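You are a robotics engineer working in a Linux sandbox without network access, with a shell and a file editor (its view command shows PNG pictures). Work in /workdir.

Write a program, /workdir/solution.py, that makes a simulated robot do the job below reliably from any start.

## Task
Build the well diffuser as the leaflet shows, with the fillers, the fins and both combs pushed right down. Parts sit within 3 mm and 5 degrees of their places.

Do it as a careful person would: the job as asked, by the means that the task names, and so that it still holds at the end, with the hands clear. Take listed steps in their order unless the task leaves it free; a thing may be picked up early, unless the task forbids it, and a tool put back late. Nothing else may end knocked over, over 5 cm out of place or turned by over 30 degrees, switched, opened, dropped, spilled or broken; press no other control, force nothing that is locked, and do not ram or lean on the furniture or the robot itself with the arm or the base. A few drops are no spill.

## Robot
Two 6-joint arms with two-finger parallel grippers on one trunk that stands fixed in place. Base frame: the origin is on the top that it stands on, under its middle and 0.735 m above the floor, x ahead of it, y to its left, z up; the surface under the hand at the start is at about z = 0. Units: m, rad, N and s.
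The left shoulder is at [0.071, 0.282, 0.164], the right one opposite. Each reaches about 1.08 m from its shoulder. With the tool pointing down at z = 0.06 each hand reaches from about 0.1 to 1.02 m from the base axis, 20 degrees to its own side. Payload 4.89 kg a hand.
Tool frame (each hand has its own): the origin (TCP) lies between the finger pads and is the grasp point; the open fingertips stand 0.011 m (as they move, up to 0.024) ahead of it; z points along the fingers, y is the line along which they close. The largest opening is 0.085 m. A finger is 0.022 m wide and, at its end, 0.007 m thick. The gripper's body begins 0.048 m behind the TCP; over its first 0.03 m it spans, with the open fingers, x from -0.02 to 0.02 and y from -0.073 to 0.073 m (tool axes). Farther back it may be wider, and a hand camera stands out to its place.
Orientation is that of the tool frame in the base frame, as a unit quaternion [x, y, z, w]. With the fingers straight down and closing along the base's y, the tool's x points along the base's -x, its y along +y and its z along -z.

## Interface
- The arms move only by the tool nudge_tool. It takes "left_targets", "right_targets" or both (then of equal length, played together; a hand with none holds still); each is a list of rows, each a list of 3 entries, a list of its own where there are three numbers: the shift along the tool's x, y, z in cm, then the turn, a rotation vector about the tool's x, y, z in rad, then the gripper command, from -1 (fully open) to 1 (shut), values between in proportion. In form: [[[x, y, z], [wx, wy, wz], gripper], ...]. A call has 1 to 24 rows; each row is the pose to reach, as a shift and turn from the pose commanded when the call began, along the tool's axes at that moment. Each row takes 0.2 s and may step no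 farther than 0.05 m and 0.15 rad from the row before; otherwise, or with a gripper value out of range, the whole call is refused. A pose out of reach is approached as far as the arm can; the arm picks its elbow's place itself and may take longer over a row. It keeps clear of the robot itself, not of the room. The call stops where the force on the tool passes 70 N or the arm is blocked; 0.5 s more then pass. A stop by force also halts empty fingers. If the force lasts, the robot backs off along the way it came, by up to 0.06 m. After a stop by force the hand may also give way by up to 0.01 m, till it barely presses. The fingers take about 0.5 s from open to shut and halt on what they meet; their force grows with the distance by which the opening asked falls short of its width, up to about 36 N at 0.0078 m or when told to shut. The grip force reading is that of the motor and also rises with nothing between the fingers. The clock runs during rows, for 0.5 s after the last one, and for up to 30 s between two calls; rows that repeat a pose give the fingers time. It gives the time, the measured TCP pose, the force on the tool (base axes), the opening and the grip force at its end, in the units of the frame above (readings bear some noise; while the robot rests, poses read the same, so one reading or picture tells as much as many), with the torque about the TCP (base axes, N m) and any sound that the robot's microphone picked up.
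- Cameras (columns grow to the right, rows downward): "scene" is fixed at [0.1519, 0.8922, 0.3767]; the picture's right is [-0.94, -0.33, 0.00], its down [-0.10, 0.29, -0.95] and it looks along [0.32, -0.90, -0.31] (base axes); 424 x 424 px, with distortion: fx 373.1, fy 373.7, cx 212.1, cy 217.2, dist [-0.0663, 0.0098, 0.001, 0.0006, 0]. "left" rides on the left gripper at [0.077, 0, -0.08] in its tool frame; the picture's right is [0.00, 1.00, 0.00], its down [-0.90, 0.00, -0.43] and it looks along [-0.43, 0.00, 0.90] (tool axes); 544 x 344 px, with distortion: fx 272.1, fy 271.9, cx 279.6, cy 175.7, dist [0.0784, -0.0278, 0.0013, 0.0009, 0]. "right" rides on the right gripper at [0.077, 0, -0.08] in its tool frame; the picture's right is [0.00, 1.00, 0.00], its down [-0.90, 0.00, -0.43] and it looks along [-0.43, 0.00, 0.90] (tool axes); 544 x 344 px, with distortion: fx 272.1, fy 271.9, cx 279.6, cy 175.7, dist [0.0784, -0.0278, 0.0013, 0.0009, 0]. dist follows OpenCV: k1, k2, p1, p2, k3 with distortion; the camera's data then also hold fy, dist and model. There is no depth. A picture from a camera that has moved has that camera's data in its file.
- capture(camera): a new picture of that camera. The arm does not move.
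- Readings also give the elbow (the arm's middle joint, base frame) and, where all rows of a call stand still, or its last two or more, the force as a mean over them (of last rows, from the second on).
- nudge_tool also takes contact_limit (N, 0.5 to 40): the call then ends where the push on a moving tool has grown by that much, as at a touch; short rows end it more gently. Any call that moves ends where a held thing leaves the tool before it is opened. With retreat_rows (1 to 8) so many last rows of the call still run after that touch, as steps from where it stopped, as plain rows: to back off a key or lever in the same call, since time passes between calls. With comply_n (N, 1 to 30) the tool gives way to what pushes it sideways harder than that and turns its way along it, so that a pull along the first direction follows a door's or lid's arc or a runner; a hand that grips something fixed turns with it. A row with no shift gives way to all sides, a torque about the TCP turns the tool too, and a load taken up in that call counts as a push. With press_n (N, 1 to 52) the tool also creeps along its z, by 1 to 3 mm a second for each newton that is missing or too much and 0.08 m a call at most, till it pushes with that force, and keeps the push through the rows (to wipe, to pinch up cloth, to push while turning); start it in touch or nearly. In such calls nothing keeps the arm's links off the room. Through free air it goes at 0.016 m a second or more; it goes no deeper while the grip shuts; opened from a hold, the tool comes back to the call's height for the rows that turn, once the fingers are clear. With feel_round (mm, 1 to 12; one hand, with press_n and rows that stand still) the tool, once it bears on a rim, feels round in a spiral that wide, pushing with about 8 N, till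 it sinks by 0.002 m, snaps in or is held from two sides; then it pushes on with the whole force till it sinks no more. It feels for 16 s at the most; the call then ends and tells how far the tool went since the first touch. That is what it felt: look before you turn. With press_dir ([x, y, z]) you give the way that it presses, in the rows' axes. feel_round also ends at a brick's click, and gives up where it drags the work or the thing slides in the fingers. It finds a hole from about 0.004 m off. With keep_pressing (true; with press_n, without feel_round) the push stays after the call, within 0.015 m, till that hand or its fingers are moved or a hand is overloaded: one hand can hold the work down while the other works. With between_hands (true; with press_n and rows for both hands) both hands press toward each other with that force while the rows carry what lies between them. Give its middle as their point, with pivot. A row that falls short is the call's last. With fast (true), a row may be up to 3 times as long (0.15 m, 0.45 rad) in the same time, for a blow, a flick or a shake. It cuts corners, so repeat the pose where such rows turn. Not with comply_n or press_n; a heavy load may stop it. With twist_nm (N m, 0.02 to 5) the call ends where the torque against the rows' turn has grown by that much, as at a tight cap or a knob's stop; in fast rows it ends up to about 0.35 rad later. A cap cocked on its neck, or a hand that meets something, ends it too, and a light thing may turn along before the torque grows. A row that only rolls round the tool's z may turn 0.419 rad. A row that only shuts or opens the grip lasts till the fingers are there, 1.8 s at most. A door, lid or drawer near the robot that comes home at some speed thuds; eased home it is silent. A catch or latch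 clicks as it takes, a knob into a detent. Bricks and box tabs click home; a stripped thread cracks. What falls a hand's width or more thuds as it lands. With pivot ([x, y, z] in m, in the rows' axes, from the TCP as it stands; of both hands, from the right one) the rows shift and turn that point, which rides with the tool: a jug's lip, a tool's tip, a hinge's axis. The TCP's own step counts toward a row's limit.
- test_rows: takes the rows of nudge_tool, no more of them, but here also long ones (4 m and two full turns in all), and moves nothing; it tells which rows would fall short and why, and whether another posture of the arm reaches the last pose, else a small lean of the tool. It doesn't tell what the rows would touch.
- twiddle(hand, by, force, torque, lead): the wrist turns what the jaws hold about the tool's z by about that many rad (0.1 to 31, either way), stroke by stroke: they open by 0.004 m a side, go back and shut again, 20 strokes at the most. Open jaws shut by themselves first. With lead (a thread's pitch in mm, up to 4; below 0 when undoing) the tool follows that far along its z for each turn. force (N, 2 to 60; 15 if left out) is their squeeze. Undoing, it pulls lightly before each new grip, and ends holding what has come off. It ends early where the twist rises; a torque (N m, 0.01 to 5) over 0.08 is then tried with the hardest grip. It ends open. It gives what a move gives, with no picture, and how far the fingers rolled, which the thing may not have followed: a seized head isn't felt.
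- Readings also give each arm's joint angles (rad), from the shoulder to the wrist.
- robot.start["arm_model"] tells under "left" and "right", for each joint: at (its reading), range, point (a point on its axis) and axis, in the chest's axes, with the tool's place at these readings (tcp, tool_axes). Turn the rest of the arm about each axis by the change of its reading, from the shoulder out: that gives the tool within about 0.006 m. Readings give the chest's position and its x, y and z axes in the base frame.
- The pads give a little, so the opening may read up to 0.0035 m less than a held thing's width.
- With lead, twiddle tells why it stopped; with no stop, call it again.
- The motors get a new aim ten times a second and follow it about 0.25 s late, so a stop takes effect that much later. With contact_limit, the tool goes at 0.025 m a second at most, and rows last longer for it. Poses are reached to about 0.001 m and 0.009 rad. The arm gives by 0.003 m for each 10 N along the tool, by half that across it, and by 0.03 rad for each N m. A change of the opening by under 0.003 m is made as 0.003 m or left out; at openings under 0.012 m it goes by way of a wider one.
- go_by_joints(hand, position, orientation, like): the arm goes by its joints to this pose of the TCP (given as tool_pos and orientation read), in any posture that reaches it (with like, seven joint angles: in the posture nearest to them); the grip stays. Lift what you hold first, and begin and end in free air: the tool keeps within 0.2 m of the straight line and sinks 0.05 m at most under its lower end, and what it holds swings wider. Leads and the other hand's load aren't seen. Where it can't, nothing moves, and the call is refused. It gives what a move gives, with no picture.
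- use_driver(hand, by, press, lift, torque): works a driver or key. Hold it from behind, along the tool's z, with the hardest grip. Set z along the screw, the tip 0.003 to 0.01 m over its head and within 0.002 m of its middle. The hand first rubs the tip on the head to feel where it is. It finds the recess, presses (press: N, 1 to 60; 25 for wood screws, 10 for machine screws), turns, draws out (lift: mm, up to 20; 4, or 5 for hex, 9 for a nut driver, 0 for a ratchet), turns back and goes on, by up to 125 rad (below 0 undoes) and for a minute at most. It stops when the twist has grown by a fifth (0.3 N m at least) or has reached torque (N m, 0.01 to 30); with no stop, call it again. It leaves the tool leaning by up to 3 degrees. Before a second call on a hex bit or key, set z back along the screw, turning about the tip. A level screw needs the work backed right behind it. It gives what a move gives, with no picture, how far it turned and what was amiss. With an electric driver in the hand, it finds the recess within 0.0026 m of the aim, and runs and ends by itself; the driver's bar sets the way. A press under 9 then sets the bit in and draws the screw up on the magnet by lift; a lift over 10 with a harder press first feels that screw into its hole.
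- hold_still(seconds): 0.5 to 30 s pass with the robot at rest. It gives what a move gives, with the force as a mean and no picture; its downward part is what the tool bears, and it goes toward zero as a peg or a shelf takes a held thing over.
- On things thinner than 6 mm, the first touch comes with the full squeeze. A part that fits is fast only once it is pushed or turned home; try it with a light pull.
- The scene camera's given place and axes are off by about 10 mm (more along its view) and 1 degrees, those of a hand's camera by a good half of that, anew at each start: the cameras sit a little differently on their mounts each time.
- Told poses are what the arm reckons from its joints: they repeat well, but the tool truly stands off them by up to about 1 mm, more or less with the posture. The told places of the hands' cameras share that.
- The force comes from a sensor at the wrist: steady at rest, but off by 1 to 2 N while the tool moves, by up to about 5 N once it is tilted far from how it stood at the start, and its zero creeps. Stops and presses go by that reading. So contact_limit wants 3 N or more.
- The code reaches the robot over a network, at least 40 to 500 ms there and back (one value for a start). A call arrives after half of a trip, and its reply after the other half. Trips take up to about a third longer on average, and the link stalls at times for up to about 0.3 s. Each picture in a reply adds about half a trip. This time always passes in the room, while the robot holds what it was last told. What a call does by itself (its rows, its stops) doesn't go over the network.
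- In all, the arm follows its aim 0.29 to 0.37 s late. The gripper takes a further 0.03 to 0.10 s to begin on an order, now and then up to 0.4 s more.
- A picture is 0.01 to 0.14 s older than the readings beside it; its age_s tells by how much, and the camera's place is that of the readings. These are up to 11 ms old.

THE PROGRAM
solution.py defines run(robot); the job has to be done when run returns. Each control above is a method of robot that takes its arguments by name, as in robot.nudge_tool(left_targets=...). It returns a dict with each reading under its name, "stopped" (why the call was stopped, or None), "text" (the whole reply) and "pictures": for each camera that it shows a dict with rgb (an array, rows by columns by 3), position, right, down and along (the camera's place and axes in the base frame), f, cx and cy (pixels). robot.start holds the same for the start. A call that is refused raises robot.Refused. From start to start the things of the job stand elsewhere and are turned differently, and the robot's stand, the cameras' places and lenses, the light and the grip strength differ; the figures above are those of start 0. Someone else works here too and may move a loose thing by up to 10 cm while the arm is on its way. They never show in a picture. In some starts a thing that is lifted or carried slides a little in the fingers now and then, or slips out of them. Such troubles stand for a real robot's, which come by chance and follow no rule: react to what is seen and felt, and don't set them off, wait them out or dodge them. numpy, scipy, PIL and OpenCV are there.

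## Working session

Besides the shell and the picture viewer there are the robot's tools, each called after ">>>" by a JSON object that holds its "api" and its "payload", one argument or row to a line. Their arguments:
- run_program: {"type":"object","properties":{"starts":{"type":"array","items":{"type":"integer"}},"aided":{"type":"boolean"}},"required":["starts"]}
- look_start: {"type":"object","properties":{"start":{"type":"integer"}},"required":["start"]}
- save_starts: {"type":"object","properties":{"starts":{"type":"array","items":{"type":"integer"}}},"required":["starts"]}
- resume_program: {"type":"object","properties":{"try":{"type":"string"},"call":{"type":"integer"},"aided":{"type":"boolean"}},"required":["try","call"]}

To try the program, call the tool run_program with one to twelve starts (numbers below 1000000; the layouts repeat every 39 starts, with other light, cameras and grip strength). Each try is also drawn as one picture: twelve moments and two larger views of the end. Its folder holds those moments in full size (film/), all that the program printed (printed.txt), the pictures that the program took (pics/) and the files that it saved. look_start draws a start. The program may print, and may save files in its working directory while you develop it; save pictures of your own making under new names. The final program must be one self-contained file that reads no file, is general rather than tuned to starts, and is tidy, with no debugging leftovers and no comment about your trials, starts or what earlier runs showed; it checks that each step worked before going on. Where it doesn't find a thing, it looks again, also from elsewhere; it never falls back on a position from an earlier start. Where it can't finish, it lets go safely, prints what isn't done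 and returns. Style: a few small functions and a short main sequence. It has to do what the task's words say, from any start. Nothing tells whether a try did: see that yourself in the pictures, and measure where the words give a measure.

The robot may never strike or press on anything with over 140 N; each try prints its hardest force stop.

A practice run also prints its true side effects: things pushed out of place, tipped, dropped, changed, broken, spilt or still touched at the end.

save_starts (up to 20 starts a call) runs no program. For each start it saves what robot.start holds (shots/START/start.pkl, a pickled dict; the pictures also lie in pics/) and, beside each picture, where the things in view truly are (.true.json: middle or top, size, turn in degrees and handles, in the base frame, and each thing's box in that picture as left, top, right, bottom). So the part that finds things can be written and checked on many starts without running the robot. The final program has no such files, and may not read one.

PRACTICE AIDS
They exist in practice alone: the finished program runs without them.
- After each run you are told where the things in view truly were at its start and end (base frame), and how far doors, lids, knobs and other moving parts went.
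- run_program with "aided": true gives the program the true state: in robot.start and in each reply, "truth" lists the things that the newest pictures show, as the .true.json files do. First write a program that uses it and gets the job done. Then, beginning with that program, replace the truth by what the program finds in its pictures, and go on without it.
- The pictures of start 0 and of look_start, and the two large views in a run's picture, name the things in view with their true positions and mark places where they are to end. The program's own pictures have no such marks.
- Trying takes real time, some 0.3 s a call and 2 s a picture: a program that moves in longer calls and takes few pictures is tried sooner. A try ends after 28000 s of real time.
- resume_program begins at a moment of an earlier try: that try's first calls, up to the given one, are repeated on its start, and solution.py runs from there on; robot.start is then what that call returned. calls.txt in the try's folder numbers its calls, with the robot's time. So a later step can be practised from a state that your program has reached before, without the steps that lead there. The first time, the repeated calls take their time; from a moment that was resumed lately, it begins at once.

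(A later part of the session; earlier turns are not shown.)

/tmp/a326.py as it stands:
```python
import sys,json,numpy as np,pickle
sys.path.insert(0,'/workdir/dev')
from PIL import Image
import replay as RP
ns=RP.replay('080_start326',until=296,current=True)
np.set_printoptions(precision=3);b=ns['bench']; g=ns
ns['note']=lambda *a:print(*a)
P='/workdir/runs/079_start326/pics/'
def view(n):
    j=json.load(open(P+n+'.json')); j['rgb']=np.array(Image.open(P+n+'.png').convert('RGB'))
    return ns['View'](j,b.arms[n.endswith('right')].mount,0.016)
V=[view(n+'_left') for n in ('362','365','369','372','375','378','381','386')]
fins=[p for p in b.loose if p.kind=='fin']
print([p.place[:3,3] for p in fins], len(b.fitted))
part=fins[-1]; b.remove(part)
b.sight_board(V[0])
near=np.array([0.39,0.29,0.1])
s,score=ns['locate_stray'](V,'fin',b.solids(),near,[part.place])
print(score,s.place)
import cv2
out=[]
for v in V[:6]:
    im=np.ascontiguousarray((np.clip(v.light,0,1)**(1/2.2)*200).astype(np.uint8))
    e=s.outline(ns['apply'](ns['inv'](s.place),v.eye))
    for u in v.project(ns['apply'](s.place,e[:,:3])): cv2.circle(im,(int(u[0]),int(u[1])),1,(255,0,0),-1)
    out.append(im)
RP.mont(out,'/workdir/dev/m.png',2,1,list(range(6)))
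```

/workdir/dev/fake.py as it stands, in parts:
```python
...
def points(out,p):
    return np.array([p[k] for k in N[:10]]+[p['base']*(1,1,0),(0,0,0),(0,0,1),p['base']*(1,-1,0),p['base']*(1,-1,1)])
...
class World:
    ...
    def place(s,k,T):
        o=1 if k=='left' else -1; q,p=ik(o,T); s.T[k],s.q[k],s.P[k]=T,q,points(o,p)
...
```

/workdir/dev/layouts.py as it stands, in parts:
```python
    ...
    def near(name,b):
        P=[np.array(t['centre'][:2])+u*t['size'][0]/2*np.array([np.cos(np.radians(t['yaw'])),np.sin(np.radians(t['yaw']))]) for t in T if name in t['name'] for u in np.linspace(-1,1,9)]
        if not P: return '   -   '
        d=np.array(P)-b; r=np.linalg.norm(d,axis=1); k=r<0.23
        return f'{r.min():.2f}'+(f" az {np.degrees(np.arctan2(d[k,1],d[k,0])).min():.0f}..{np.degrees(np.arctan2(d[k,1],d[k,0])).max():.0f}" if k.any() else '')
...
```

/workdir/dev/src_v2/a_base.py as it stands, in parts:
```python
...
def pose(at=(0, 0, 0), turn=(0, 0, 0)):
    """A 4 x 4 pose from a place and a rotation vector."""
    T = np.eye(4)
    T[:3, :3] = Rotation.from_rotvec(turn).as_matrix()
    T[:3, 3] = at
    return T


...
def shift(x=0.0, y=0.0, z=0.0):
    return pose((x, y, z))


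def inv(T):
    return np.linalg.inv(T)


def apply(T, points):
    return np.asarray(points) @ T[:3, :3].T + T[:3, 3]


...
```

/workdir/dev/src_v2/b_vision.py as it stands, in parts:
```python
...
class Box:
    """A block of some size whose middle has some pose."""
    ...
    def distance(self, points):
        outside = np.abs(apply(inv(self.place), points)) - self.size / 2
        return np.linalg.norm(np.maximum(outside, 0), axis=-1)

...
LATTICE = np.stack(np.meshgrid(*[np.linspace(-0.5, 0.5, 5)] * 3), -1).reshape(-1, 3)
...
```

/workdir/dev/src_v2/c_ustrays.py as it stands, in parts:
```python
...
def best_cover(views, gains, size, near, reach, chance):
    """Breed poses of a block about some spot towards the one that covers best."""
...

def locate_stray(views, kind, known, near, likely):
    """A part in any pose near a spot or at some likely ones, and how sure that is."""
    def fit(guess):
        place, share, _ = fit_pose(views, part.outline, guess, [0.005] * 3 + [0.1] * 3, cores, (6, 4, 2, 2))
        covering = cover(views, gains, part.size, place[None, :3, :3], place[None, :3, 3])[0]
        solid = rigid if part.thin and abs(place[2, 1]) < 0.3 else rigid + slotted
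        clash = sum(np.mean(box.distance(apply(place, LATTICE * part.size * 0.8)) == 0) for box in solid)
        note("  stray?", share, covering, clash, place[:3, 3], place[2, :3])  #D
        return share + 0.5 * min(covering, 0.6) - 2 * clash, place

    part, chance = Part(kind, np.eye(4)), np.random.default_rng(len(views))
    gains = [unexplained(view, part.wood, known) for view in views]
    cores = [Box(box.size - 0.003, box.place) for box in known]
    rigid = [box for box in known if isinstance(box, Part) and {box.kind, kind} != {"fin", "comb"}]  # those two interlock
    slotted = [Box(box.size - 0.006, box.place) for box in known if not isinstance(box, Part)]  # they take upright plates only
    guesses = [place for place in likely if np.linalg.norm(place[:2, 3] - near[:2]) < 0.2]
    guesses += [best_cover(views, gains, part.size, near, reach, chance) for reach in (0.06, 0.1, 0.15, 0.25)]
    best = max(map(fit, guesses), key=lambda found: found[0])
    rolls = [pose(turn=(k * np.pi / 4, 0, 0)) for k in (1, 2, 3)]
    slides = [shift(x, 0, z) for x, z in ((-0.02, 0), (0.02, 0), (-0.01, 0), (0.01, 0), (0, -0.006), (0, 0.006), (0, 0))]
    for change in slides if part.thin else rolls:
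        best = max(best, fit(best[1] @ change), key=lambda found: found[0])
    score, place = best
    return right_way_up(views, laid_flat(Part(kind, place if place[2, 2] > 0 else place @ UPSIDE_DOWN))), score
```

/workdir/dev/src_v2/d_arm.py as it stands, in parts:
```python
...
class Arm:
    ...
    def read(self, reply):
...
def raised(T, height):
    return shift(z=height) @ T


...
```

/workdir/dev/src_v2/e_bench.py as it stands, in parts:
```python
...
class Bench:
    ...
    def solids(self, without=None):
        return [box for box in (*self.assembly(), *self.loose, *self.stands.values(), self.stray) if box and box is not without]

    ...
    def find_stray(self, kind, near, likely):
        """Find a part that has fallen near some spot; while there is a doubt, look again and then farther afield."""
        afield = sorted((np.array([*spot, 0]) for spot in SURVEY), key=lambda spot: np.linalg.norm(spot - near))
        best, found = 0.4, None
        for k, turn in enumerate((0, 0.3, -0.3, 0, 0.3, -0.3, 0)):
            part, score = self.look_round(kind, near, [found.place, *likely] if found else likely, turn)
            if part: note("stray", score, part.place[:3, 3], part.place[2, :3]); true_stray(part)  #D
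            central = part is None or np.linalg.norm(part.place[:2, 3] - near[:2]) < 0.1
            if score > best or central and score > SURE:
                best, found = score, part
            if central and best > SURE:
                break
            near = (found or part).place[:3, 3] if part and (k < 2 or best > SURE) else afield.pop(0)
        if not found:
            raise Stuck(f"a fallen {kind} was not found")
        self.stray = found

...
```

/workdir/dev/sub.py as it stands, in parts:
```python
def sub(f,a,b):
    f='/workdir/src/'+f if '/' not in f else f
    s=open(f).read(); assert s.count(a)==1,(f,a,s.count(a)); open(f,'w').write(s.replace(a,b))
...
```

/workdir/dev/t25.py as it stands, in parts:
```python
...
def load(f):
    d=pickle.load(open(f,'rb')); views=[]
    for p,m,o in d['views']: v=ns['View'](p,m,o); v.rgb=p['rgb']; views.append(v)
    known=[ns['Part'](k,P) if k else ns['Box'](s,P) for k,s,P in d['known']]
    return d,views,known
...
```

View /workdir/dev/m.png

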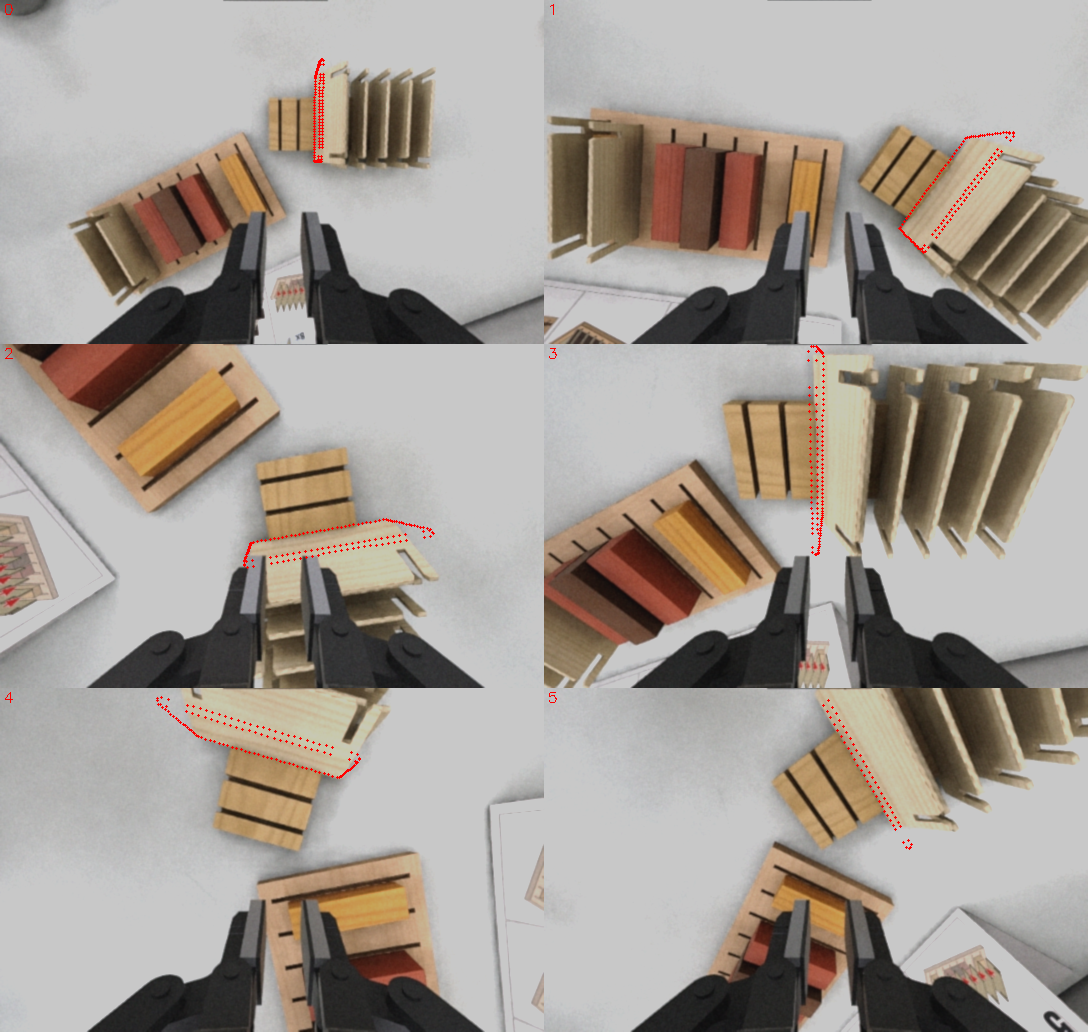

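```bash
cd /workdir/dev; ls -lt | head -40; cat trace.py; grep -n "LATTICE =" ../src/*.py; grep -l "true" ../runs/*/notes.txt | wc -l; df -h /workdir | tail -1
```

```text
total 580088
-rw-r--r-- 1 agent agent   1240279 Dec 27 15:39 m.png
drwxr-xr-x 2 agent agent      4096 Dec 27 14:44 src_v2
-rw-r--r-- 1 agent agent     81345 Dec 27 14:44 final_v2.py
-rw-r--r-- 1 agent agent       348 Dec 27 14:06 e1.py
-rw-r--r-- 1 agent agent      1967 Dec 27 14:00 t49.py
drwxr-xr-x 2 agent agent      4096 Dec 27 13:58 h2
-rw-r--r-- 1 agent agent      1051 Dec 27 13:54 t48.py
-rw-r--r-- 1 agent agent       767 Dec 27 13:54 t47.py
-rw-r--r-- 1 agent agent         5 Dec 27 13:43 held2.pkl
-rw-r--r-- 1 agent agent      2644 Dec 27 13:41 replay.py
-rw-r--r-- 1 agent agent       751 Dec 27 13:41 t46.py
-rw-r--r-- 1 agent agent       643 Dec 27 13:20 t45.py
-rw-r--r-- 1 agent agent      1684 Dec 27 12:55 inject.py
-rw-r--r-- 1 agent agent     59437 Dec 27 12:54 lay1.pkl
-rw-r--r-- 1 agent agent       341 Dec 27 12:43 f5.py
drwxr-xr-x 2 agent agent      4096 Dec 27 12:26 src_v1
-rw-r--r-- 1 agent agent       356 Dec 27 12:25 f4.py
-rw-r--r-- 1 agent agent     16056 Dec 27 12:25 fake.py
-rw-r--r-- 1 agent agent      1067 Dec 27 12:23 f3.py
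-rw-r--r-- 1 agent agent      1250 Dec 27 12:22 f2.py
-rw-r--r-- 1 agent agent       749 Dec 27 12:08 f1.py
-rw-r--r-- 1 agent agent       766 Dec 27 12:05 k4.py
-rw-r--r-- 1 agent agent     59437 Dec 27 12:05 lay0.pkl
-rw-r--r-- 1 agent agent       866 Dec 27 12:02 k3.py
-rw-r--r-- 1 agent agent  51150519 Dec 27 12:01 feat.pkl
-rw-r--r-- 1 agent agent      1803 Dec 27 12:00 k2.py
-rw-r--r-- 1 agent agent  26384126 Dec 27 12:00 reach.pkl
-rw-r--r-- 1 agent agent      1333 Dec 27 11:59 k1.py
-rw-r--r-- 1 agent agent      1630 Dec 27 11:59 kin.py
-rw-r--r-- 1 agent agent     79103 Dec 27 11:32 final_v1.py
-rw-r--r-- 1 agent agent      1605 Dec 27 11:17 e2.py
-rw-r--r-- 1 agent agent       969 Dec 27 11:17 lint.py
-rw-r--r-- 1 agent agent      2186 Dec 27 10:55 t25.py
drwxr-xr-x 2 agent agent      4096 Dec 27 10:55 strays
-rw-r--r-- 1 agent agent       920 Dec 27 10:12 combtest.py
drwxr-xr-x 2 agent agent      4096 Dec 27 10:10 comb
-rw-r--r-- 1 agent agent      1553 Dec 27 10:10 t44.py
-rw-r--r-- 1 agent agent       766 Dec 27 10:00 t43.py
-rw-r--r-- 1 agent agent       260 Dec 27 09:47 t42.py


import pickle as _pk, zlib as _z, traceback as _tb
_run = run
_CALLS = []; _NOTES = []; _ECHO = False
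def note(*a):
    def f(x):
        if isinstance(x, np.ndarray): return np.array2string(x, precision=3 if np.abs(x).max() < 1.0 and x.size<4 else 1, suppress_small=True)
        if isinstance(x, (float, np.floating)): return '%.3g' % x
        return str(x)
    _NOTES.append(' '.join(['[%d]' % len(_CALLS), *map(f, a)]))
    if _ECHO: print(_NOTES[-1])
def truth(arm, held):
    T = [t for t in _CALLS[-1][2].get('truth', []) if held.kind.split()[-1] in t['name']]
    if T:
        t = min(T, key=lambda t: np.linalg.norm(t['centre'] - arm.tool[:3, 3])); P = arm.tool @ held.place
        note('true in hand', apply(inv(P), t['centre']) * 1e3, 'tilt', t['tilt'])
def leans(arm):
    note('leans', [t['tilt'] for t in _CALLS[-1][2].get('truth', []) if t['name'] == 'plywood fin' and t['tilt']])
class _Proxy:
    def __init__(self, robot): self._r = robot; self.start = robot.start; self.Refused = robot.Refused
    def __getattr__(self, name):
        def call(**kw):
            try: r = getattr(self._r, name)(**kw)
            except self.Refused as e:
                _CALLS.append((name, kw, ('refused', str(e)))); note('REFUSED', name, str(e)[:150]); raise
            _CALLS.append((name, kw, r))
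            t = r.get('text', '')
            for line in t.split('\n'):
                if any(w in line for w in ('sound', 'thud', 'click', 'left the', 'slipped', 'heard')): note('TEXT', line[:200])
            return r
        return call
def run(robot):
    try: _run(_Proxy(robot))
    except Exception: print(_tb.format_exc())
    finally: open('notes.txt', 'w').write('\n'.join(_NOTES) + '\n'); _pk.dump((robot.start, _CALLS), open('calls.pkl', 'wb'))
def true_stray(part):
    T = [t for c in _CALLS[-8:] if isinstance(c[2], dict) for t in c[2].get('truth', []) if part.kind in t['name'].replace(' well', '')]
    if T:
        t = min(T, key=lambda t: np.linalg.norm(t['centre'] - part.place[:3, 3]))
        note('true stray off', (t['centre'] - part.place[:3, 3]) * 1e3, 'tilt', t['tilt'], 'mine %.0f' % np.degrees(np.arccos(np.clip(part.place[2, 2], -1, 1))), t['foot_top_z'])
../src/b_vision.py:146:LATTICE = np.stack(np.meshgrid(*[np.linspace(-0.5, 0.5, 5)] * 3), -1).reshape(-1, 3)
99
/dev/vda        252G   19G   63G  23% /
```

```bash
cd /workdir/dev; cat t25.py; ls strays | wc -l; ls strays | tr '\n' ' '; grep -l "strays/" *.py; cat t49.py | head -30
```

```text
"""t25.py [filter] : evaluate the stray finder;  t25.py name show [view indices]"""
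from replay import *
import sys,cv2,time
ns={'note':lambda *a:None}; exec(source(),ns)
def load(f):
    d=pickle.load(open(f,'rb')); views=[]
    for p,m,o in d['views']: v=ns['View'](p,m,o); v.rgb=p['rgb']; views.append(v)
    known=[ns['Part'](k,P) if k else ns['Box'](s,P) for k,s,P in d['known']]
    return d,views,known
def draw(v,part,im=None):
    im=v.rgb.copy() if im is None else im
    for p in v.project(ns['apply'](part.place,part.outline(ns['apply'](np.linalg.inv(part.place),v.eye))[:,:3])): cv2.circle(im,(int(round(p[0])),int(round(p[1]))),0,(0,0,255),-1)
    return im
def judge(d,part):
    if not d['truth']: return 'no truth'
    t=min(d['truth'],key=lambda t:np.linalg.norm(t['centre']-part.place[:3,3])); tilt=np.degrees(np.arccos(np.clip(part.place[2,2],-1,1)))
    return 'off %5.1f tilt %3d mine %3.0f  from near %.0f'%(np.linalg.norm(t['centre']-part.place[:3,3])*1e3,t['tilt'],tilt,np.linalg.norm((t['centre']-d['near'])[:2])*1e3)
def one(f):
    d,views,known=load(f); t=time.time(); part,score=ns['locate_stray'](views,d['kind'],known,d['near'],d['likely'])
    return ' '.join([os.path.basename(f)[:-4].ljust(18),d['kind'][:6].ljust(6),str(len(views)),'score %.2f'%score,judge(d,part),str(np.round(part.place[:3,3]*1e3).astype(int).tolist())])
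if __name__=='__main__':
  if len(sys.argv)>2:
    d,views,known=load(f'strays/{sys.argv[1]}.pkl'); ns['note']=print
    part,score=ns['locate_stray'](views,d['kind'],known,d['near'],d['likely']); print(score,judge(d,part),d['near'],{(tuple(t['centre']),t['yaw'],t['tilt']) for t in d['truth']})
    ims=[]
    for v in views[1::2][:3] if len(sys.argv)<4 else [views[int(k)] for k in sys.argv[3]]:
        g=ns['unexplained'](v,part.wood,known)
        ims+=[draw(v,part),draw(v,part,np.repeat((g*127+128).astype(np.uint8)[...,None],3,2))]
    mont(ims[::2]+ims[1::2],'m.png',3,1)
  else:
    import multiprocessing as mp
    F=[f for f in sorted(glob.glob('strays/*.pkl')) if len(sys.argv)<2 or sys.argv[1] in f+pickle.load(open(f,'rb'))['kind']]
    with mp.Pool(2) as p:
        for r in p.imap(one,F): print(r,flush=True)
80
031_start0_123.pkl 031_start0_158.pkl 031_start0_193.pkl 031_start0_228.pkl 031_start0_307.pkl 031_start0_388.pkl 031_start0_465.pkl 031_start0_528.pkl 031_start0_620.pkl 031_start0_687.pkl 031_start0_87.pkl 031_start7_189.pkl 032_start0_188.pkl 032_start0_291.pkl 032_start0_316.pkl 032_start0_421.pkl 032_start0_88.pkl 032_start3_246.pkl 032_start3_93.pkl 032_start7_156.pkl 032_start7_194.pkl 032_start7_307.pkl 032_start9_198.pkl 032_start9_255.pkl 032_start9_289.pkl 032_start9_322.pkl 032_start9_355.pkl 032_start9_388.pkl 032_start9_422.pkl 032_start9_457.pkl 035_start23_254.pkl 035_start23_606.pkl 035_start23_631.pkl 035_start23_656.pkl 036_start28_116.pkl 036_start28_154.pkl 036_start28_193.pkl 036_start28_306.pkl 036_start28_347.pkl 036_start28_861.pkl 036_start33_324.pkl 036_start33_632.pkl 039_start0_394.pkl 039_start0_495.pkl 039_start0_778.pkl 039_start10_1036.pkl 039_start10_1061.pkl 039_start10_1100.pkl 039_start10_282.pkl 039_start10_383.pkl 039_start10_638.pkl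 039_start10_663.pkl 039_start10_811.pkl 039_start10_836.pkl 039_start10_861.pkl 039_start10_955.pkl 039_start10_981.pkl 039_start10_99.pkl 039_start10_999.pkl 039_start3_385.pkl 039_start6_210.pkl 042_start3_35.pkl 042_start3_70.pkl 043_start6_116.pkl 043_start6_34.pkl 044_start0_25.pkl 044_start0_60.pkl 044_start0_95.pkl 070_start145_603.pkl 070_start149_213.pkl 070_start151_345.pkl 070_start151_85.pkl 070_start152_203.pkl 070_start152_488.pkl 070_start153_152.pkl 070_start153_301.pkl 070_start153_326.pkl 070_start153_351.pkl 070_start153_387.pkl 070_start155_485.pkl t25.py
t35.py
from replay import *
inv=np.linalg.inv
D=sum([pickle.load(open(f,'rb')) for f in sorted(glob.glob('h2/*.pkl'))],[])
base=source()
A=[("step = np.nan_to_num(sample(light, pixels + across, np.nan) - sample(light, pixels - across, np.nan))","step = sample(light, pixels + across, np.nan) - sample(light, pixels - across, np.nan)"),
   ("scores = contrast.mean(1)","scores = np.nansum(contrast, 1) / (np.isfinite(contrast).sum(1) + 1)")]
def B(k): return [("place = best_shift(view, part, part.outline(apply(inv(part.place), view.eye)),","S = part.outline(apply(inv(part.place), view.eye)); S = np.vstack([S] + %d * [S[np.abs(S[:, 4]) > 0.5]]); place = best_shift(view, part, S,"%k)]
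def C(k): return [("np.arange(-0.15, 0.151, 0.01))","np.arange(-0.15, 0.151, 0.01), %g)"%k)]
V={'old':[],'A':A,'AB2':A+B(2),'AB4':A+B(4),'AB2C':A+B(2)+C(6),'B3':B(3)}
# the true hold: the first fit of a carry where it was small, else the hold as gripped
T={}
for i,d in enumerate(D):
    if i and D[i-1]['run']==d['run'] and np.allclose(D[i-1]['old'],d['place']): T[i]=T[i-1] if abs((inv(T[i-1])@d['place'])[0,3])>0.004 else d['old']
    else: T[i]=d['old'] if abs((inv(d['place'])@d['old'])[0,3])<0.004 else d['place']
for name in sys.argv[1:]:
    src=base
    for a,b in V[name]: assert a in src; src=src.replace(a,b)
    ns={}; exec(src,ns); ns['note']=lambda *a:None; rng=np.random.default_rng(0); E=[]; bad=[]
    for i,d in enumerate(D):
        v=ns['View'](d['pic'],d['mount'],0.0283)
        for k in range(4):
            p=ns['pose']((rng.uniform(-.005,.005),0,rng.uniform(0,0.005)),(0,rng.uniform(-.08,.08),0)) if k else ns['shift'](z=0.0012)
            e=inv(T[i])@ns['fit_held'](v,ns['Part'](d['kind'],T[i]@p)).place; e=np.array([e[0,3],e[2,3],ns['turn_of'](e)[1]])*1e3; E.append(e)
            if abs(e[0])>2: bad.append(f"{d['run'][9:]}/{d['call']}/{k}:{e[0]:.0f}")
    print(name,np.percentile(np.abs(E),[50,90,98],axis=0).T.ravel(),len(bad),' '.join(bad),flush=True)
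```

```bash
cd /workdir/dev; export OMP_NUM_THREADS=1; cat t35.py; cat >> /tmp/a326.py <<'E'
def pic(n):
    j=json.load(open(P+n+'.json')); j['rgb']=np.array(Image.open(P+n+'.png').convert('RGB')); return j
for tag,ids in (('a',('362','365','369','372','375','378','381','386')),('b',('389','392','395','398','402','405','408','412'))):
    d=dict(views=[(pic(n+'_left'),b.arms[0].mount,0.016) for n in ids],known=[(getattr(k,'kind',None),k.size,k.place) for k in b.solids()],kind='fin',near=near,likely=[part.place,b.board@ns['LEAFLET'][7][1]],truth=[dict(centre=np.array([0.404,0.297,0.056]),tilt=21,yaw=-30)])
    pickle.dump(d,open(f'strays/079_start326_{tag}.pkl','wb'))
E
python3 /tmp/a326.py >/dev/null; time timeout 550 python3 t25.py > /tmp/base.txt; cat /tmp/base.txt | cut -c1-120
```

```text
from replay import *
import multiprocessing as mp
def one(run):
    out=[]
    C=calls(run)[1]
    def patch(ns):
        old=ns['locate_stray']
        def ls(views,kind,known,near,likely):
            T=[t for v in views for t in C[v.call-1][2].get('truth',[]) if kind in t['name'].replace(' well','') and 'holder' not in t['name']]
            out.append(dict(run=run,call=ns['R'].i,kind=kind,near=near,likely=likely,truth=T,known=[(getattr(b,'kind',None),b.size,b.place) for b in known],
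              views=[(list(C[v.call-1][2]['pictures'].values())[0],v.mount,v.opening) for v in views]))
            return old(views,kind,known,near,likely)
        ns['locate_stray']=ls
        V=ns['View'].__init__
        def init(s,p,m,o): V(s,p,m,o); s.opening=o; ns['views'].clear()
        ns['View'].__init__=init
    replay(run,patch=patch)
    for o in out: pickle.dump(o,open(f'/workdir/dev/strays/{run}_{o["call"]}.pkl','wb'))
    return run,len(out)
if __name__=='__main__':
    os.makedirs('strays',exist_ok=True)
    with mp.Pool(2,maxtasksperchild=1) as p:
        for r in p.imap(one,sys.argv[1:]): print(r,flush=True)
031_start0_123     low fi 8 score 1.20 off   1.3 tilt 100 mine 100  from near 55 [157, -92, 26]
031_start0_158     low fi 8 score 1.23 off   0.5 tilt 100 mine 101  from near 53 [154, -88, 26]
031_start0_193     low fi 8 score 1.22 off   1.5 tilt 100 mine 101  from near 50 [152, -85, 25]
031_start0_228     low fi 8 score 1.23 off   1.1 tilt 100 mine 101  from near 51 [150, -82, 25]
031_start0_307     low fi 8 score 1.26 off   0.9 tilt   0 mine   0  from near 34 [227, -255, 12]
031_start0_388     middli 8 score 1.16 off   0.8 tilt   0 mine   0  from near 10 [325, -220, 18]
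031_start0_465     middli 8 score 1.17 off   1.2 tilt   0 mine   0  from near 60 [286, -224, 18]
031_start0_528     high f 8 score 1.17 off   1.1 tilt   0 mine   0  from near 43 [368, -227, 24]
031_start0_620     fin    8 score 0.82 off   1.2 tilt   0 mine   0  from near 33 [378, 261, 45]
031_start0_687     fin    8 score 1.03 off   0.8 tilt  90 mine  90  from near 36 [312, 150, 2]
031_start0_87      low fi 8 score 1.21 off   0.9 tilt 100 mine 100  from near 59 [158, -94, 27]
031_start7_189     high f 8 score 0.84 off   1.8 tilt   0 mine   3  from near 6 [295, -6, 55]
032_start0_188     middli 8 score 1.21 off   1.4 tilt   0 mine   0  from near 2 [405, -218, 18]
032_start0_291     high f 8 score 1.13 off   1.0 tilt 130 mine 129  from near 115 [260, -160, 41]
032_start0_316     high f 8 score 1.15 off   1.1 tilt 130 mine 129  from near 4 [260, -160, 41]
032_start0_421     fin    8 score 0.64 off   1.0 tilt  25 mine  28  from near 84 [383, 249, 56]
032_start0_88      low fi 8 score 1.21 off   0.7 tilt  98 mine  98  from near 70 [144, -95, 25]
032_start3_246     high f 8 score 0.85 off   1.5 tilt   0 mine   0  from near 7 [196, 98, 56]
032_start3_93      low fi 8 score 1.10 off   1.6 tilt   0 mine   2  from near 0 [181, -3, 29]
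032_start7_156     middli 8 score 1.12 off   0.9 tilt   0 mine   0  from near 48 [316, -332, 18]
032_start7_194     middli 8 score 1.16 off   0.7 tilt   0 mine   0  from near 70 [309, -272, 18]
032_start7_307     fin    8 score 1.07 off   1.4 tilt 111 mine 112  from near 49 [313, -156, 14]
032_start9_198     middli 8 score 1.25 off   0.4 tilt   0 mine   0  from near 33 [212, -321, 18]
032_start9_255     middli 8 score 1.12 off   0.3 tilt 126 mine 125  from near 43 [340, 15, 40]
032_start9_289     middli 8 score 1.10 off   0.7 tilt 126 mine  54  from near 74 [340, 14, 40]
032_start9_322     middli 8 score 1.14 off   0.5 tilt 127 mine  54  from near 76 [340, 14, 40]
032_start9_355     middli 8 score 1.10 off   0.6 tilt 127 mine  54  from near 77 [340, 12, 40]
032_start9_388     middli 8 score 1.13 off   1.0 tilt 127 mine  54  from near 75 [340, 12, 40]
032_start9_422     middli 8 score 1.12 off   0.5 tilt 127 mine  54  from near 77 [340, 12, 40]
032_start9_457     middli 8 score 1.11 off   0.6 tilt 127 mine  54  from near 76 [340, 11, 40]
035_start23_254    fin    8 score 0.89 off   0.6 tilt   0 mine   0  from near 15 [457, 328, 45]
035_start23_606    comb   8 score 0.85 off   0.2 tilt   0 mine 180  from near 0 [278, 69, 50]
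035_start23_631    comb   8 score 0.84 off   0.4 tilt   0 mine   0  from near 0 [278, 69, 50]
035_start23_656    comb   8 score 0.83 off   0.2 tilt   0 mine 180  from near 0 [278, 69, 50]
036_start28_116    low fi 8 score 1.19 off   0.5 tilt 180 mine 180  from near 87 [235, -72, 12]
036_start28_154    low fi 8 score 1.23 off   0.6 tilt 180 mine 180  from near 99 [285, -156, 12]
036_start28_193    low fi 8 score 1.22 off   0.8 tilt   0 mine   0  from near 91 [271, -164, 12]
036_start28_306    high f 8 score 1.13 off   0.4 tilt   0 mine   0  from near 52 [325, -12, 24]
036_start28_347    high f 8 score 1.24 off   0.9 tilt  90 mine  90  from near 99 [321, -36, 14]
036_start28_861    comb   8 score 0.91 off   1.1 tilt   0 mine   0  from near 48 [314, -358, 40]
036_start33_324    fin    8 score 0.83 off   0.4 tilt   3 mine   3  from near 16 [325, 296, 45]
036_start33_632    comb   8 score 0.99 off   0.5 tilt   0 mine   0  from near 55 [404, -416, 40]
039_start0_394     fin    8 score 1.10 off   1.0 tilt  84 mine  83  from near 31 [289, 65, 11]
039_start0_495     fin    8 score 1.14 off   1.1 tilt  83 mine  82  from near 56 [328, 55, 12]
039_start0_778     comb   8 score 1.07 off   0.6 tilt  72 mine  71  from near 111 [358, -167, 13]
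039_start10_1036   comb   7 score 0.64 off  15.5 tilt   0 mine 113  from near 276 [405, -337, 20]
039_start10_1061   comb   8 score 0.97 off   1.2 tilt   0 mine   0  from near 77 [395, -341, 32]
039_start10_1100   comb   8 score 0.93 off   0.6 tilt   0 mine   0  from near 18 [398, -347, 32]
039_start10_282    fin    8 score 0.90 off   0.7 tilt  80 mine  80  from near 30 [391, -129, 50]
039_start10_383    fin    8 score 1.09 off   1.3 tilt  79 mine  78  from near 22 [397, -39, 11]
039_start10_638    fin    8 score 1.10 off   0.4 tilt  90 mine  90  from near 133 [246, 198, 2]
039_start10_663    fin    8 score 1.17 off   0.6 tilt  90 mine  90  from near 0 [246, 197, 2]
039_start10_811    comb   8 score 0.94 off   0.6 tilt   0 mine   0  from near 127 [374, -423, 32]
039_start10_836    comb   8 score 0.88 off   0.7 tilt   0 mine   0  from near 109 [374, -423, 32]
039_start10_861    comb   8 score 0.91 off   0.7 tilt   0 mine   0  from near 6 [374, -423, 32]
039_start10_955    comb   8 score 0.67 off 115.8 tilt   0 mine   0  from near 126 [319, -252, 32]
039_start10_981    comb   8 score 0.22 off 334.5 tilt   0 mine  50  from near 344 [79, -447, 54]
039_start10_99     low fi 8 score 1.14 off   1.3 tilt   0 mine   0  from near 44 [302, -349, 12]
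039_start10_999    comb   2 score 0.87 off 259.9 tilt   0 mine  13  from near 312 [257, -559, 11]
039_start3_385     fin    8 score 1.02 off   0.8 tilt  66 mine  65  from near 42 [281, 236, 16]
039_start6_210     fin    8 score 1.09 off   1.3 tilt  73 mine  71  from near 54 [345, 235, 12]
042_start3_35      fin    8 score 1.08 off   1.0 tilt  76 mine  75  from near 37 [316, 195, 10]
042_start3_70      fin    8 score 1.00 off   0.8 tilt  90 mine  90  from near 42 [336, 152, 2]
043_start6_116     fin    8 score 1.04 off   0.5 tilt  90 mine  90  from near 11 [230, 259, 2]
043_start6_34      fin    8 score 1.07 off   1.4 tilt  90 mine  90  from near 52 [308, 236, 2]
044_start0_25      comb   8 score 1.14 off   0.8 tilt  72 mine  71  from near 16 [358, -167, 13]
044_start0_60      comb   8 score 1.17 off   1.1 tilt  90 mine  90  from near 58 [339, -176, 3]
044_start0_95      comb   8 score 1.19 off   1.3 tilt  90 mine  90  from near 13 [321, -253, 3]
070_start145_603   comb   8 score 0.96 no truth [304, -320, 40]
070_start149_213   fin    8 score 0.88 no truth [340, 270, 45]
070_start151_345   fin    8 score 0.89 no truth [310, 333, 45]
070_start151_85    low fi 8 score 1.23 no truth [226, -20, 12]
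070_start152_203   high f 8 score 1.19 no truth [315, -217, 14]
070_start152_488   fin    8 score 0.85 no truth [262, 354, 46]
070_start153_152   middli 8 score 1.19 no truth [412, -135, 18]
070_start153_301   fin    8 score 0.61 no truth [347, 87, 48]
070_start153_326   fin    8 score 0.61 no truth [354, 91, 37]
070_start153_351   fin    8 score 0.52 no truth [353, 91, 45]
070_start153_387   fin    8 score 0.83 no truth [346, 90, 45]
070_start155_485   fin    8 score 1.09 no truth [314, 455, 17]
079_start326_a     fin    8 score 0.38 off  15.1 tilt  21 mine   4  from near 16 [395, 286, 50]
079_start326_b     fin    8 score 0.63 off   5.1 tilt  21 mine  27  from near 16 [405, 300, 60]
real	4m9.055s
user	7m54.451s
sys	0m9.152s
```

```bash
cd /workdir/dev; export OMP_NUM_THREADS=1; python3 t25.py 079_start326_b show 123 | tail -12; sed -n 140,260p ../src/b_vision.py
```

```text
  stray? 0.30600292825768666 0.16774311682299672 0.27999999999999997 [0.41 0.3  0.03] [0.25 0.81 0.54]
  stray? 0.5712630359212051 0.18575710168764156 0.096 [0.4  0.3  0.06] [-0.04  0.43  0.9 ]
  stray? 0.3338192419825073 0.1732298356621277 0.224 [0.41 0.3  0.03] [0.2  0.81 0.55]
  stray? 0.48972188633615477 0.08328631149218581 0.112 [0.42 0.29 0.06] [-0.    0.43  0.9 ]
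  stray? 0.42632850241545894 0.03304347960677373 0.088 [0.39 0.31 0.06] [0.   0.43 0.9 ]
  stray? 0.5641931684334511 0.17471184154221295 0.16 [0.41 0.29 0.05] [0.02 0.43 0.9 ]
  stray? 0.46800947867298576 0.03872452156315813 0.08 [0.39 0.31 0.06] [-0.01  0.43  0.9 ]
  stray? 0.6954436450839329 0.17475997293148587 0.08 [0.4  0.3  0.06] [0.01 0.43 0.9 ]
  stray? 0.5546475995914198 0.15940814037985787 0.0 [0.41 0.3  0.06] [0.01 0.46 0.89]
  stray? 0.5473465140478668 0.16173270912381074 0.0 [0.41 0.3  0.06] [-0.    0.46  0.89]
  cuts [0.47, 0.03]
0.6343516697813488 off   5.1 tilt  21 mine  27  from near 16 [0.39 0.29 0.1 ] {((np.float64(0.404), np.float64(0.297), np.float64(0.056)), -30, 21)}
            "ply top": lambda: (warm > 0.1) & (warm < 0.36) & (cool < -0.16) & (bright > -1.1),
            "any": lambda: (warm > 0.1) & (cool < -0.16),
        }
        return rules[kind]()


LATTICE = np.stack(np.meshgrid(*[np.linspace(-0.5, 0.5, 5)] * 3), -1).reshape(-1, 3)
GAMMA = 2.2


def bench_tint(tint):
    """The commonest pale, nearly grey colour of a picture."""
    pale = tint[(np.abs(tint[..., 0]) < 0.3) & (np.abs(tint[..., 1] + 0.15) < 0.35) & (tint[..., 2] > -2.2)]
    return np.median(pale, 0) if len(pale) else np.zeros(3, np.float32)


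def sample(image, pixels, outside=0.0):
    pixels = pixels.astype(np.float32)
    return cv2.remap(image, pixels[..., 0], pixels[..., 1], cv2.INTER_LINEAR, borderValue=(outside,) * 4)


def locate(view, evidence, boxes, near, reach, yaws, cell, rim=0.008):
    """Slide and turn the outline of upright boxes over a mask; gives the best match and its pose."""
    corners = [box.corners() for box in boxes]
    top = max(c[:, 2].max() for c in corners)
    eye = view.eye - (*near[:2], 0)
    outlines = []
    for yaw in yaws:
        turned = apply(flat(0, 0, 0, yaw), np.array(corners))
        outlines.append(eye[:2] + (turned - eye)[..., :2] * (top - eye[2]) / (turned[..., 2:] - eye[2]))
    half, slack = int((np.abs(outlines).max() + rim) / cell) + 2, int(reach / cell)
    ticks = np.arange(-half - slack, half + slack + 1) * cell
    grid = np.dstack([*np.meshgrid(near[0] + ticks, near[1] + ticks), np.full((len(ticks),) * 2, top)])
    chart = sample(evidence, view.project(grid), 0.5)
    disc = cv2.getStructuringElement(cv2.MORPH_ELLIPSE, (2 * round(rim / cell) + 1,) * 2)
    best = -1.0, None
    for yaw, outline in zip(yaws, outlines):
        body = np.zeros((2 * half + 1,) * 2, np.uint8)
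        for points in outline:
            cv2.fillConvexPoly(body, cv2.convexHull(((points / cell + half) * 16).astype(np.int32)), 1, shift=4)
        ring = cv2.dilate(body, disc) - body
        stencil = (body / body.sum() - 0.8 * ring / ring.sum()).astype(np.float32)
        _, score, _, (column, row) = cv2.minMaxLoc(cv2.matchTemplate(chart, stencil, cv2.TM_CCORR))
        if score > best[0]:
            best = score, flat(near[0] + (column - slack) * cell, near[1] + (row - slack) * cell, 0, yaw)
    return best


def match_edges(view, samples, place, others, reach):
    """For each visible edge sample, the edge found across it in the picture."""
    points = apply(place, samples[:, :3])
    pixels = view.project(points)
    visible = view.inside(pixels, 3)
    for box in [*view.fingers, *others]:
        visible &= ~box.hides(view.eye, points)
    samples, points, pixels = samples[visible], points[visible], pixels[visible]
    if len(samples) == 0:
        return np.zeros((0, 3)), np.zeros((0, 2)), np.zeros((0, 2)), 0
    along, brighter = (view.project(points + 1e-3 * samples[:, k:k + 3] @ place[:3, :3].T) - pixels for k in (3, 6))
    along /= np.linalg.norm(along, axis=1, keepdims=True) + 1e-9
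    across = along[:, ::-1] * (1, -1)
    sign = np.sign(np.sum(across * brighter, 1).round(6))[:, None]
    steps = np.arange(-reach - 1, reach + 1.1, 0.5)
    line = pixels[:, None] + steps[:, None] * across[:, None]
    profile = np.mean([sample(view.light, line + k * along[:, None]) for k in (-1, 0, 1)], 0)
    slope = (profile[:, 2:] - profile[:, :-2])
    level = profile.mean(1, keepdims=True)
    strength = np.linalg.norm(slope / (level + 0.3 * level.mean(2, keepdims=True)), axis=2)
    contrast = np.linalg.norm(slope / (profile[:, 2:] + profile[:, :-2] + 0.02), axis=2)
    contrast *= slope[..., 1] * sign >= 0
    peaks = (strength[:, 1:-1] >= strength[:, :-2]) & (strength[:, 1:-1] > strength[:, 2:])
    merit = peaks * contrast[:, 1:-1] * np.exp(-0.5 * (steps[2:-2] / reach) ** 2)
    rows, k = np.arange(len(samples)), merit.argmax(1)
    before, at, after = (strength[rows, k + j] for j in range(3))
    offset = steps[k + 2] + 0.25 * (before - after) / np.minimum(before - 2 * at + after, -1e-9)
    found = pixels + offset[:, None] * across
    good = (merit[rows, k] > 0.04) & view.inside(found)
    return samples[good, :3], found[good], across[good], len(samples)


def align(views, edges, others, unpack, spread, reaches):
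    """Adjust some parameters until a thing's edges lie on those in the pictures.

    unpack turns the parameters into the thing's pose, spread is how far each may plausibly go.
    Gives the pose, the share of edge samples that fit, and how well each parameter is fixed."""
    spread = np.array(spread)
    x = np.zeros(len(spread))

    def misfit(x):
        place = unpack(x * spread)
        return np.concatenate([np.sum((view.project(apply(place, points)) - found) * across, 1)
                               for view, (points, found, across, _) in zip(views, matches)] + [0.3 * x])

    for reach in reaches:
        place = unpack(x * spread)
        matches = [match_edges(view, edges(apply(inv(place), view.eye)), place, others(place), reach) for view in views]
        fit = least_squares(misfit, x, loss="cauchy", f_scale=max(reach / 5, 0.4), diff_step=None, max_nfev=15)
        x = fit.x
    share = np.sum(np.abs(fit.fun[:-len(x)]) < 0.8) / max(sum(match[3] for match in matches), 20)
    return unpack(x * spread), share, spread * np.sqrt(np.diag(np.linalg.pinv(fit.jac.T @ fit.jac)))
```

View /workdir/dev/m.png

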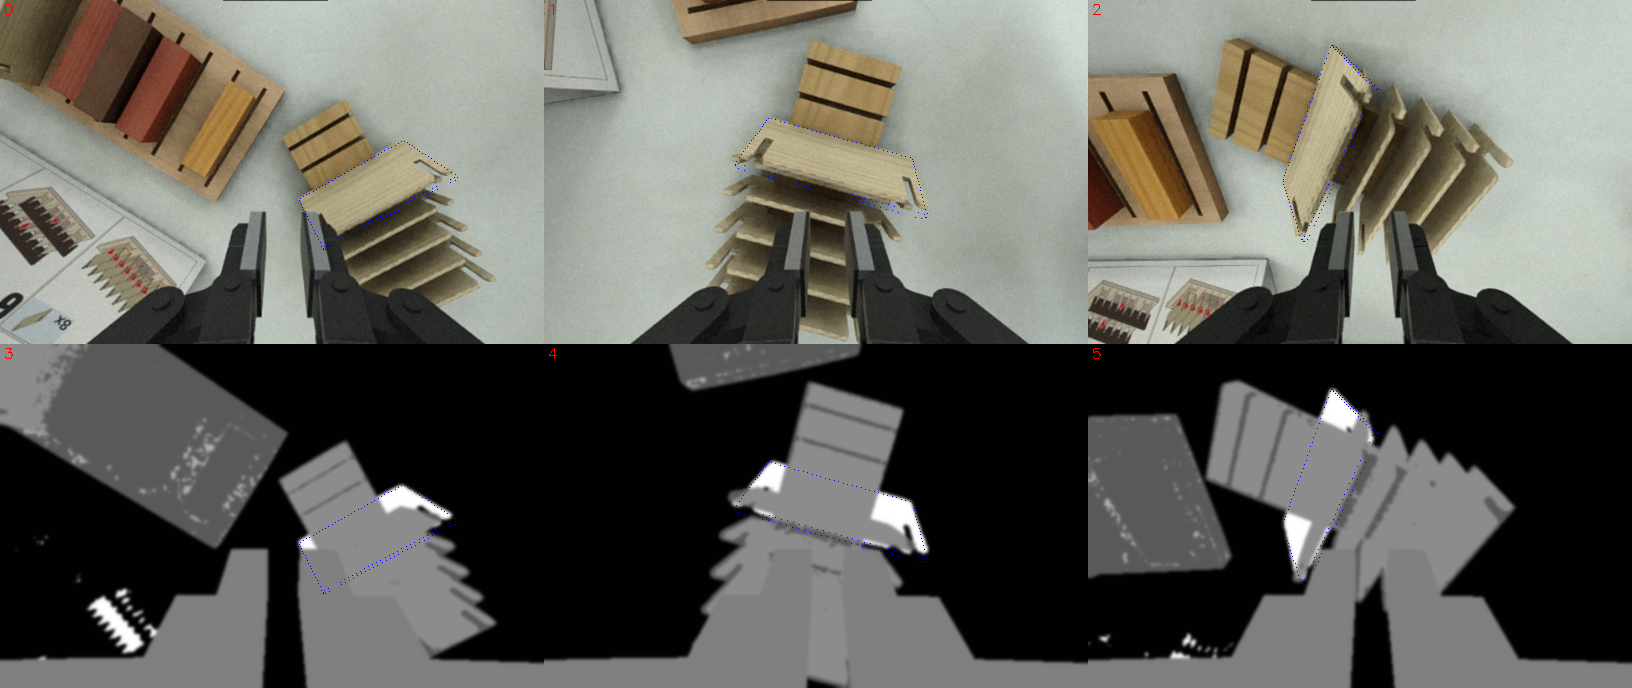

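```bash
cd /workdir/dev; export OMP_NUM_THREADS=1; python3 - <<'E'
s=open('/tmp/a326.py').read().split("near=np.array")[0]+'''
ns['note']=lambda *a:None
V=[view(n+'_right') for n in ('523','526','529','532','535','538','541','546')]
s,score=ns['locate_stray'](V,'fin',b.solids(),np.array([0.25,-0.7,0]),[part.place])
print(score,s.place[:3,3])
'''
exec(s)
E
```

```text
[array([0.474, 0.403, 0.045]), array([0.46 , 0.379, 0.045]), array([0.446, 0.354, 0.045]), array([0.432, 0.33 , 0.045]), array([0.418, 0.306, 0.045]), array([0.404, 0.282, 0.045])] 7
board 0.8637532133676092 outline 2 [ 0.023 -0.832] 4.900657096536499
0.7283545599163834 [ 0.306 -1.103 -0.181]
```

```bash
cd /workdir/dev; export OMP_NUM_THREADS=1; cat sub.py; python3 - <<'E'
from sub import *
sub('c_ustrays.py','''def locate_stray(views, kind, known, near, likely):''','''def leaning(part, place):
    """Poses of a plate that has missed its slot and leans on something."""
    foot = shift(z=-part.size[2] / 2)
    return [raised(place, 0.014) @ foot @ pose(turn=(roll, 0, 0)) @ inv(foot) for roll in (-0.6, -0.4, -0.2, 0.2, 0.4, 0.6)]


def locate_stray(views, kind, known, near, likely):''')
sub('c_ustrays.py','''        clash = sum(np.mean(box.distance(apply(place, LATTICE * part.size * 0.8)) == 0) for box in solid)
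''','''        points = apply(place, LATTICE * part.size * 0.8)
        clash = sum(np.mean(box.distance(points) == 0) for box in solid) + np.mean(points[:, 2] < -0.005)
''')
sub('c_ustrays.py','''    rigid = [box for box in known if isinstance(box, Part) and {box.kind, kind} != {"fin", "comb"}]  # those two interlock
''','''    rigid = [Box(box.size - (0, 0, 0.012 * box.thin), box.place) for box in known
             if isinstance(box, Part) and {box.kind, kind} != {"fin", "comb"}]  # those two interlock
''')
sub('c_ustrays.py','''    guesses += [best_cover(''','''    guesses += [guess for place in guesses if part.thin and place[2, 2] > 0.99 for guess in leaning(part, place)]
    guesses += [best_cover(''')
sub('e_bench.py','''        best, found = 0.4, None
''','''        best, found, origin = 0.4, None, near
''')
sub('e_bench.py','''            central = part is None or np.linalg.norm(part.place[:2, 3] - near[:2]) < 0.1
''','''            central = part is None or np.linalg.norm(part.place[:2, 3] - near[:2]) < 0.1
            if part:  # things seldom fall far
                score -= 0.4 * max(np.linalg.norm(part.place[:2, 3] - origin[:2]) - 0.2, 0)
''')
E
timeout 550 python3 t25.py fin > /tmp/new.txt; join <(cut -c1-200 /tmp/base.txt | awk '{n=$1;$1="";print n,$0}' | sed 's/from near [0-9]*//') <(awk '{n=$1;$1="";$2="";$3="";print n,"|",$0}' /tmp/new.txt| sed 's/from near [0-9]*//') | sed 's/  */ /g'
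```

```text
def sub(f,a,b):
    f='/workdir/src/'+f if '/' not in f else f
    s=open(f).read(); assert s.count(a)==1,(f,a,s.count(a)); open(f,'w').write(s.replace(a,b))
def swap(f,start,end,b):
    """replace from the line that starts with start up to (not including) end"""
    f='/workdir/src/'+f
    s=open(f).read(); assert s.count(start)==1,(start,s.count(start)); i=s.index(start); j=s.index(end,i+len(start)) if end else len(s)
    open(f,'w').write(s[:i]+b+s[j:])
031_start0_620 fin 8 score 0.82 off 1.2 tilt 0 mine 0 [378, 261, 45] | score 0.82 off 1.2 tilt 0 mine 0 [378, 261, 45]
031_start0_687 fin 8 score 1.03 off 0.8 tilt 90 mine 90 [312, 150, 2] | score 1.03 off 0.8 tilt 90 mine 90 [312, 150, 2]
032_start0_421 fin 8 score 0.64 off 1.0 tilt 25 mine 28 [383, 249, 56] | score 0.80 off 1.2 tilt 25 mine 25 [383, 247, 56]
032_start7_307 fin 8 score 1.07 off 1.4 tilt 111 mine 112 [313, -156, 14] | score 1.07 off 1.4 tilt 111 mine 112 [313, -156, 14]
035_start23_254 fin 8 score 0.89 off 0.6 tilt 0 mine 0 [457, 328, 45] | score 0.89 off 0.6 tilt 0 mine 0 [457, 328, 45]
036_start33_324 fin 8 score 0.83 off 0.4 tilt 3 mine 3 [325, 296, 45] | score 0.83 off 0.4 tilt 3 mine 3 [325, 296, 45]
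039_start0_394 fin 8 score 1.10 off 1.0 tilt 84 mine 83 [289, 65, 11] | score 1.10 off 1.0 tilt 84 mine 83 [289, 65, 11]
039_start0_495 fin 8 score 1.14 off 1.1 tilt 83 mine 82 [328, 55, 12] | score 1.14 off 1.1 tilt 83 mine 82 [328, 55, 12]
039_start10_282 fin 8 score 0.90 off 0.7 tilt 80 mine 80 [391, -129, 50] | score 0.90 off 0.7 tilt 80 mine 80 [391, -129, 50]
039_start10_383 fin 8 score 1.09 off 1.3 tilt 79 mine 78 [397, -39, 11] | score 1.09 off 1.3 tilt 79 mine 78 [397, -39, 11]
039_start10_638 fin 8 score 1.10 off 0.4 tilt 90 mine 90 [246, 198, 2] | score 1.10 off 0.4 tilt 90 mine 90 [246, 198, 2]
039_start10_663 fin 8 score 1.17 off 0.6 tilt 90 mine 90 [246, 197, 2] | score 1.17 off 0.6 tilt 90 mine 90 [246, 197, 2]
039_start3_385 fin 8 score 1.02 off 0.8 tilt 66 mine 65 [281, 236, 16] | score 1.02 off 0.8 tilt 66 mine 65 [281, 236, 16]
039_start6_210 fin 8 score 1.09 off 1.3 tilt 73 mine 71 [345, 235, 12] | score 1.09 off 1.3 tilt 73 mine 71 [345, 235, 12]
042_start3_35 fin 8 score 1.08 off 1.0 tilt 76 mine 75 [316, 195, 10] | score 1.08 off 1.0 tilt 76 mine 75 [316, 195, 10]
042_start3_70 fin 8 score 1.00 off 0.8 tilt 90 mine 90 [336, 152, 2] | score 1.00 off 0.8 tilt 90 mine 90 [336, 152, 2]
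043_start6_116 fin 8 score 1.04 off 0.5 tilt 90 mine 90 [230, 259, 2] | score 1.04 off 0.5 tilt 90 mine 90 [230, 259, 2]
043_start6_34 fin 8 score 1.07 off 1.4 tilt 90 mine 90 [308, 236, 2] | score 1.07 off 1.4 tilt 90 mine 90 [308, 236, 2]
070_start149_213 fin 8 score 0.88 no truth [340, 270, 45] | score 0.88 no truth [340, 270, 45]
070_start151_345 fin 8 score 0.89 no truth [310, 333, 45] | score 0.89 no truth [310, 333, 45]
070_start152_488 fin 8 score 0.85 no truth [262, 354, 46] | score 0.85 no truth [262, 354, 46]
070_start153_301 fin 8 score 0.61 no truth [347, 87, 48] | score 0.61 no truth [347, 87, 48]
070_start153_326 fin 8 score 0.61 no truth [354, 91, 37] | score 0.61 no truth [354, 91, 37]
070_start153_351 fin 8 score 0.52 no truth [353, 91, 45] | score 0.52 no truth [353, 91, 45]
070_start153_387 fin 8 score 0.83 no truth [346, 90, 45] | score 0.83 no truth [346, 90, 45]
070_start155_485 fin 8 score 1.09 no truth [314, 455, 17] | score 1.09 no truth [314, 455, 17]
079_start326_a fin 8 score 0.38 off 15.1 tilt 21 mine 4 [395, 286, 50] | score 0.81 off 1.5 tilt 21 mine 25 [405, 298, 56]
079_start326_b fin 8 score 0.63 off 5.1 tilt 21 mine 27 [405, 300, 60] | score 0.79 off 1.6 tilt 21 mine 26 [405, 298, 55]
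```

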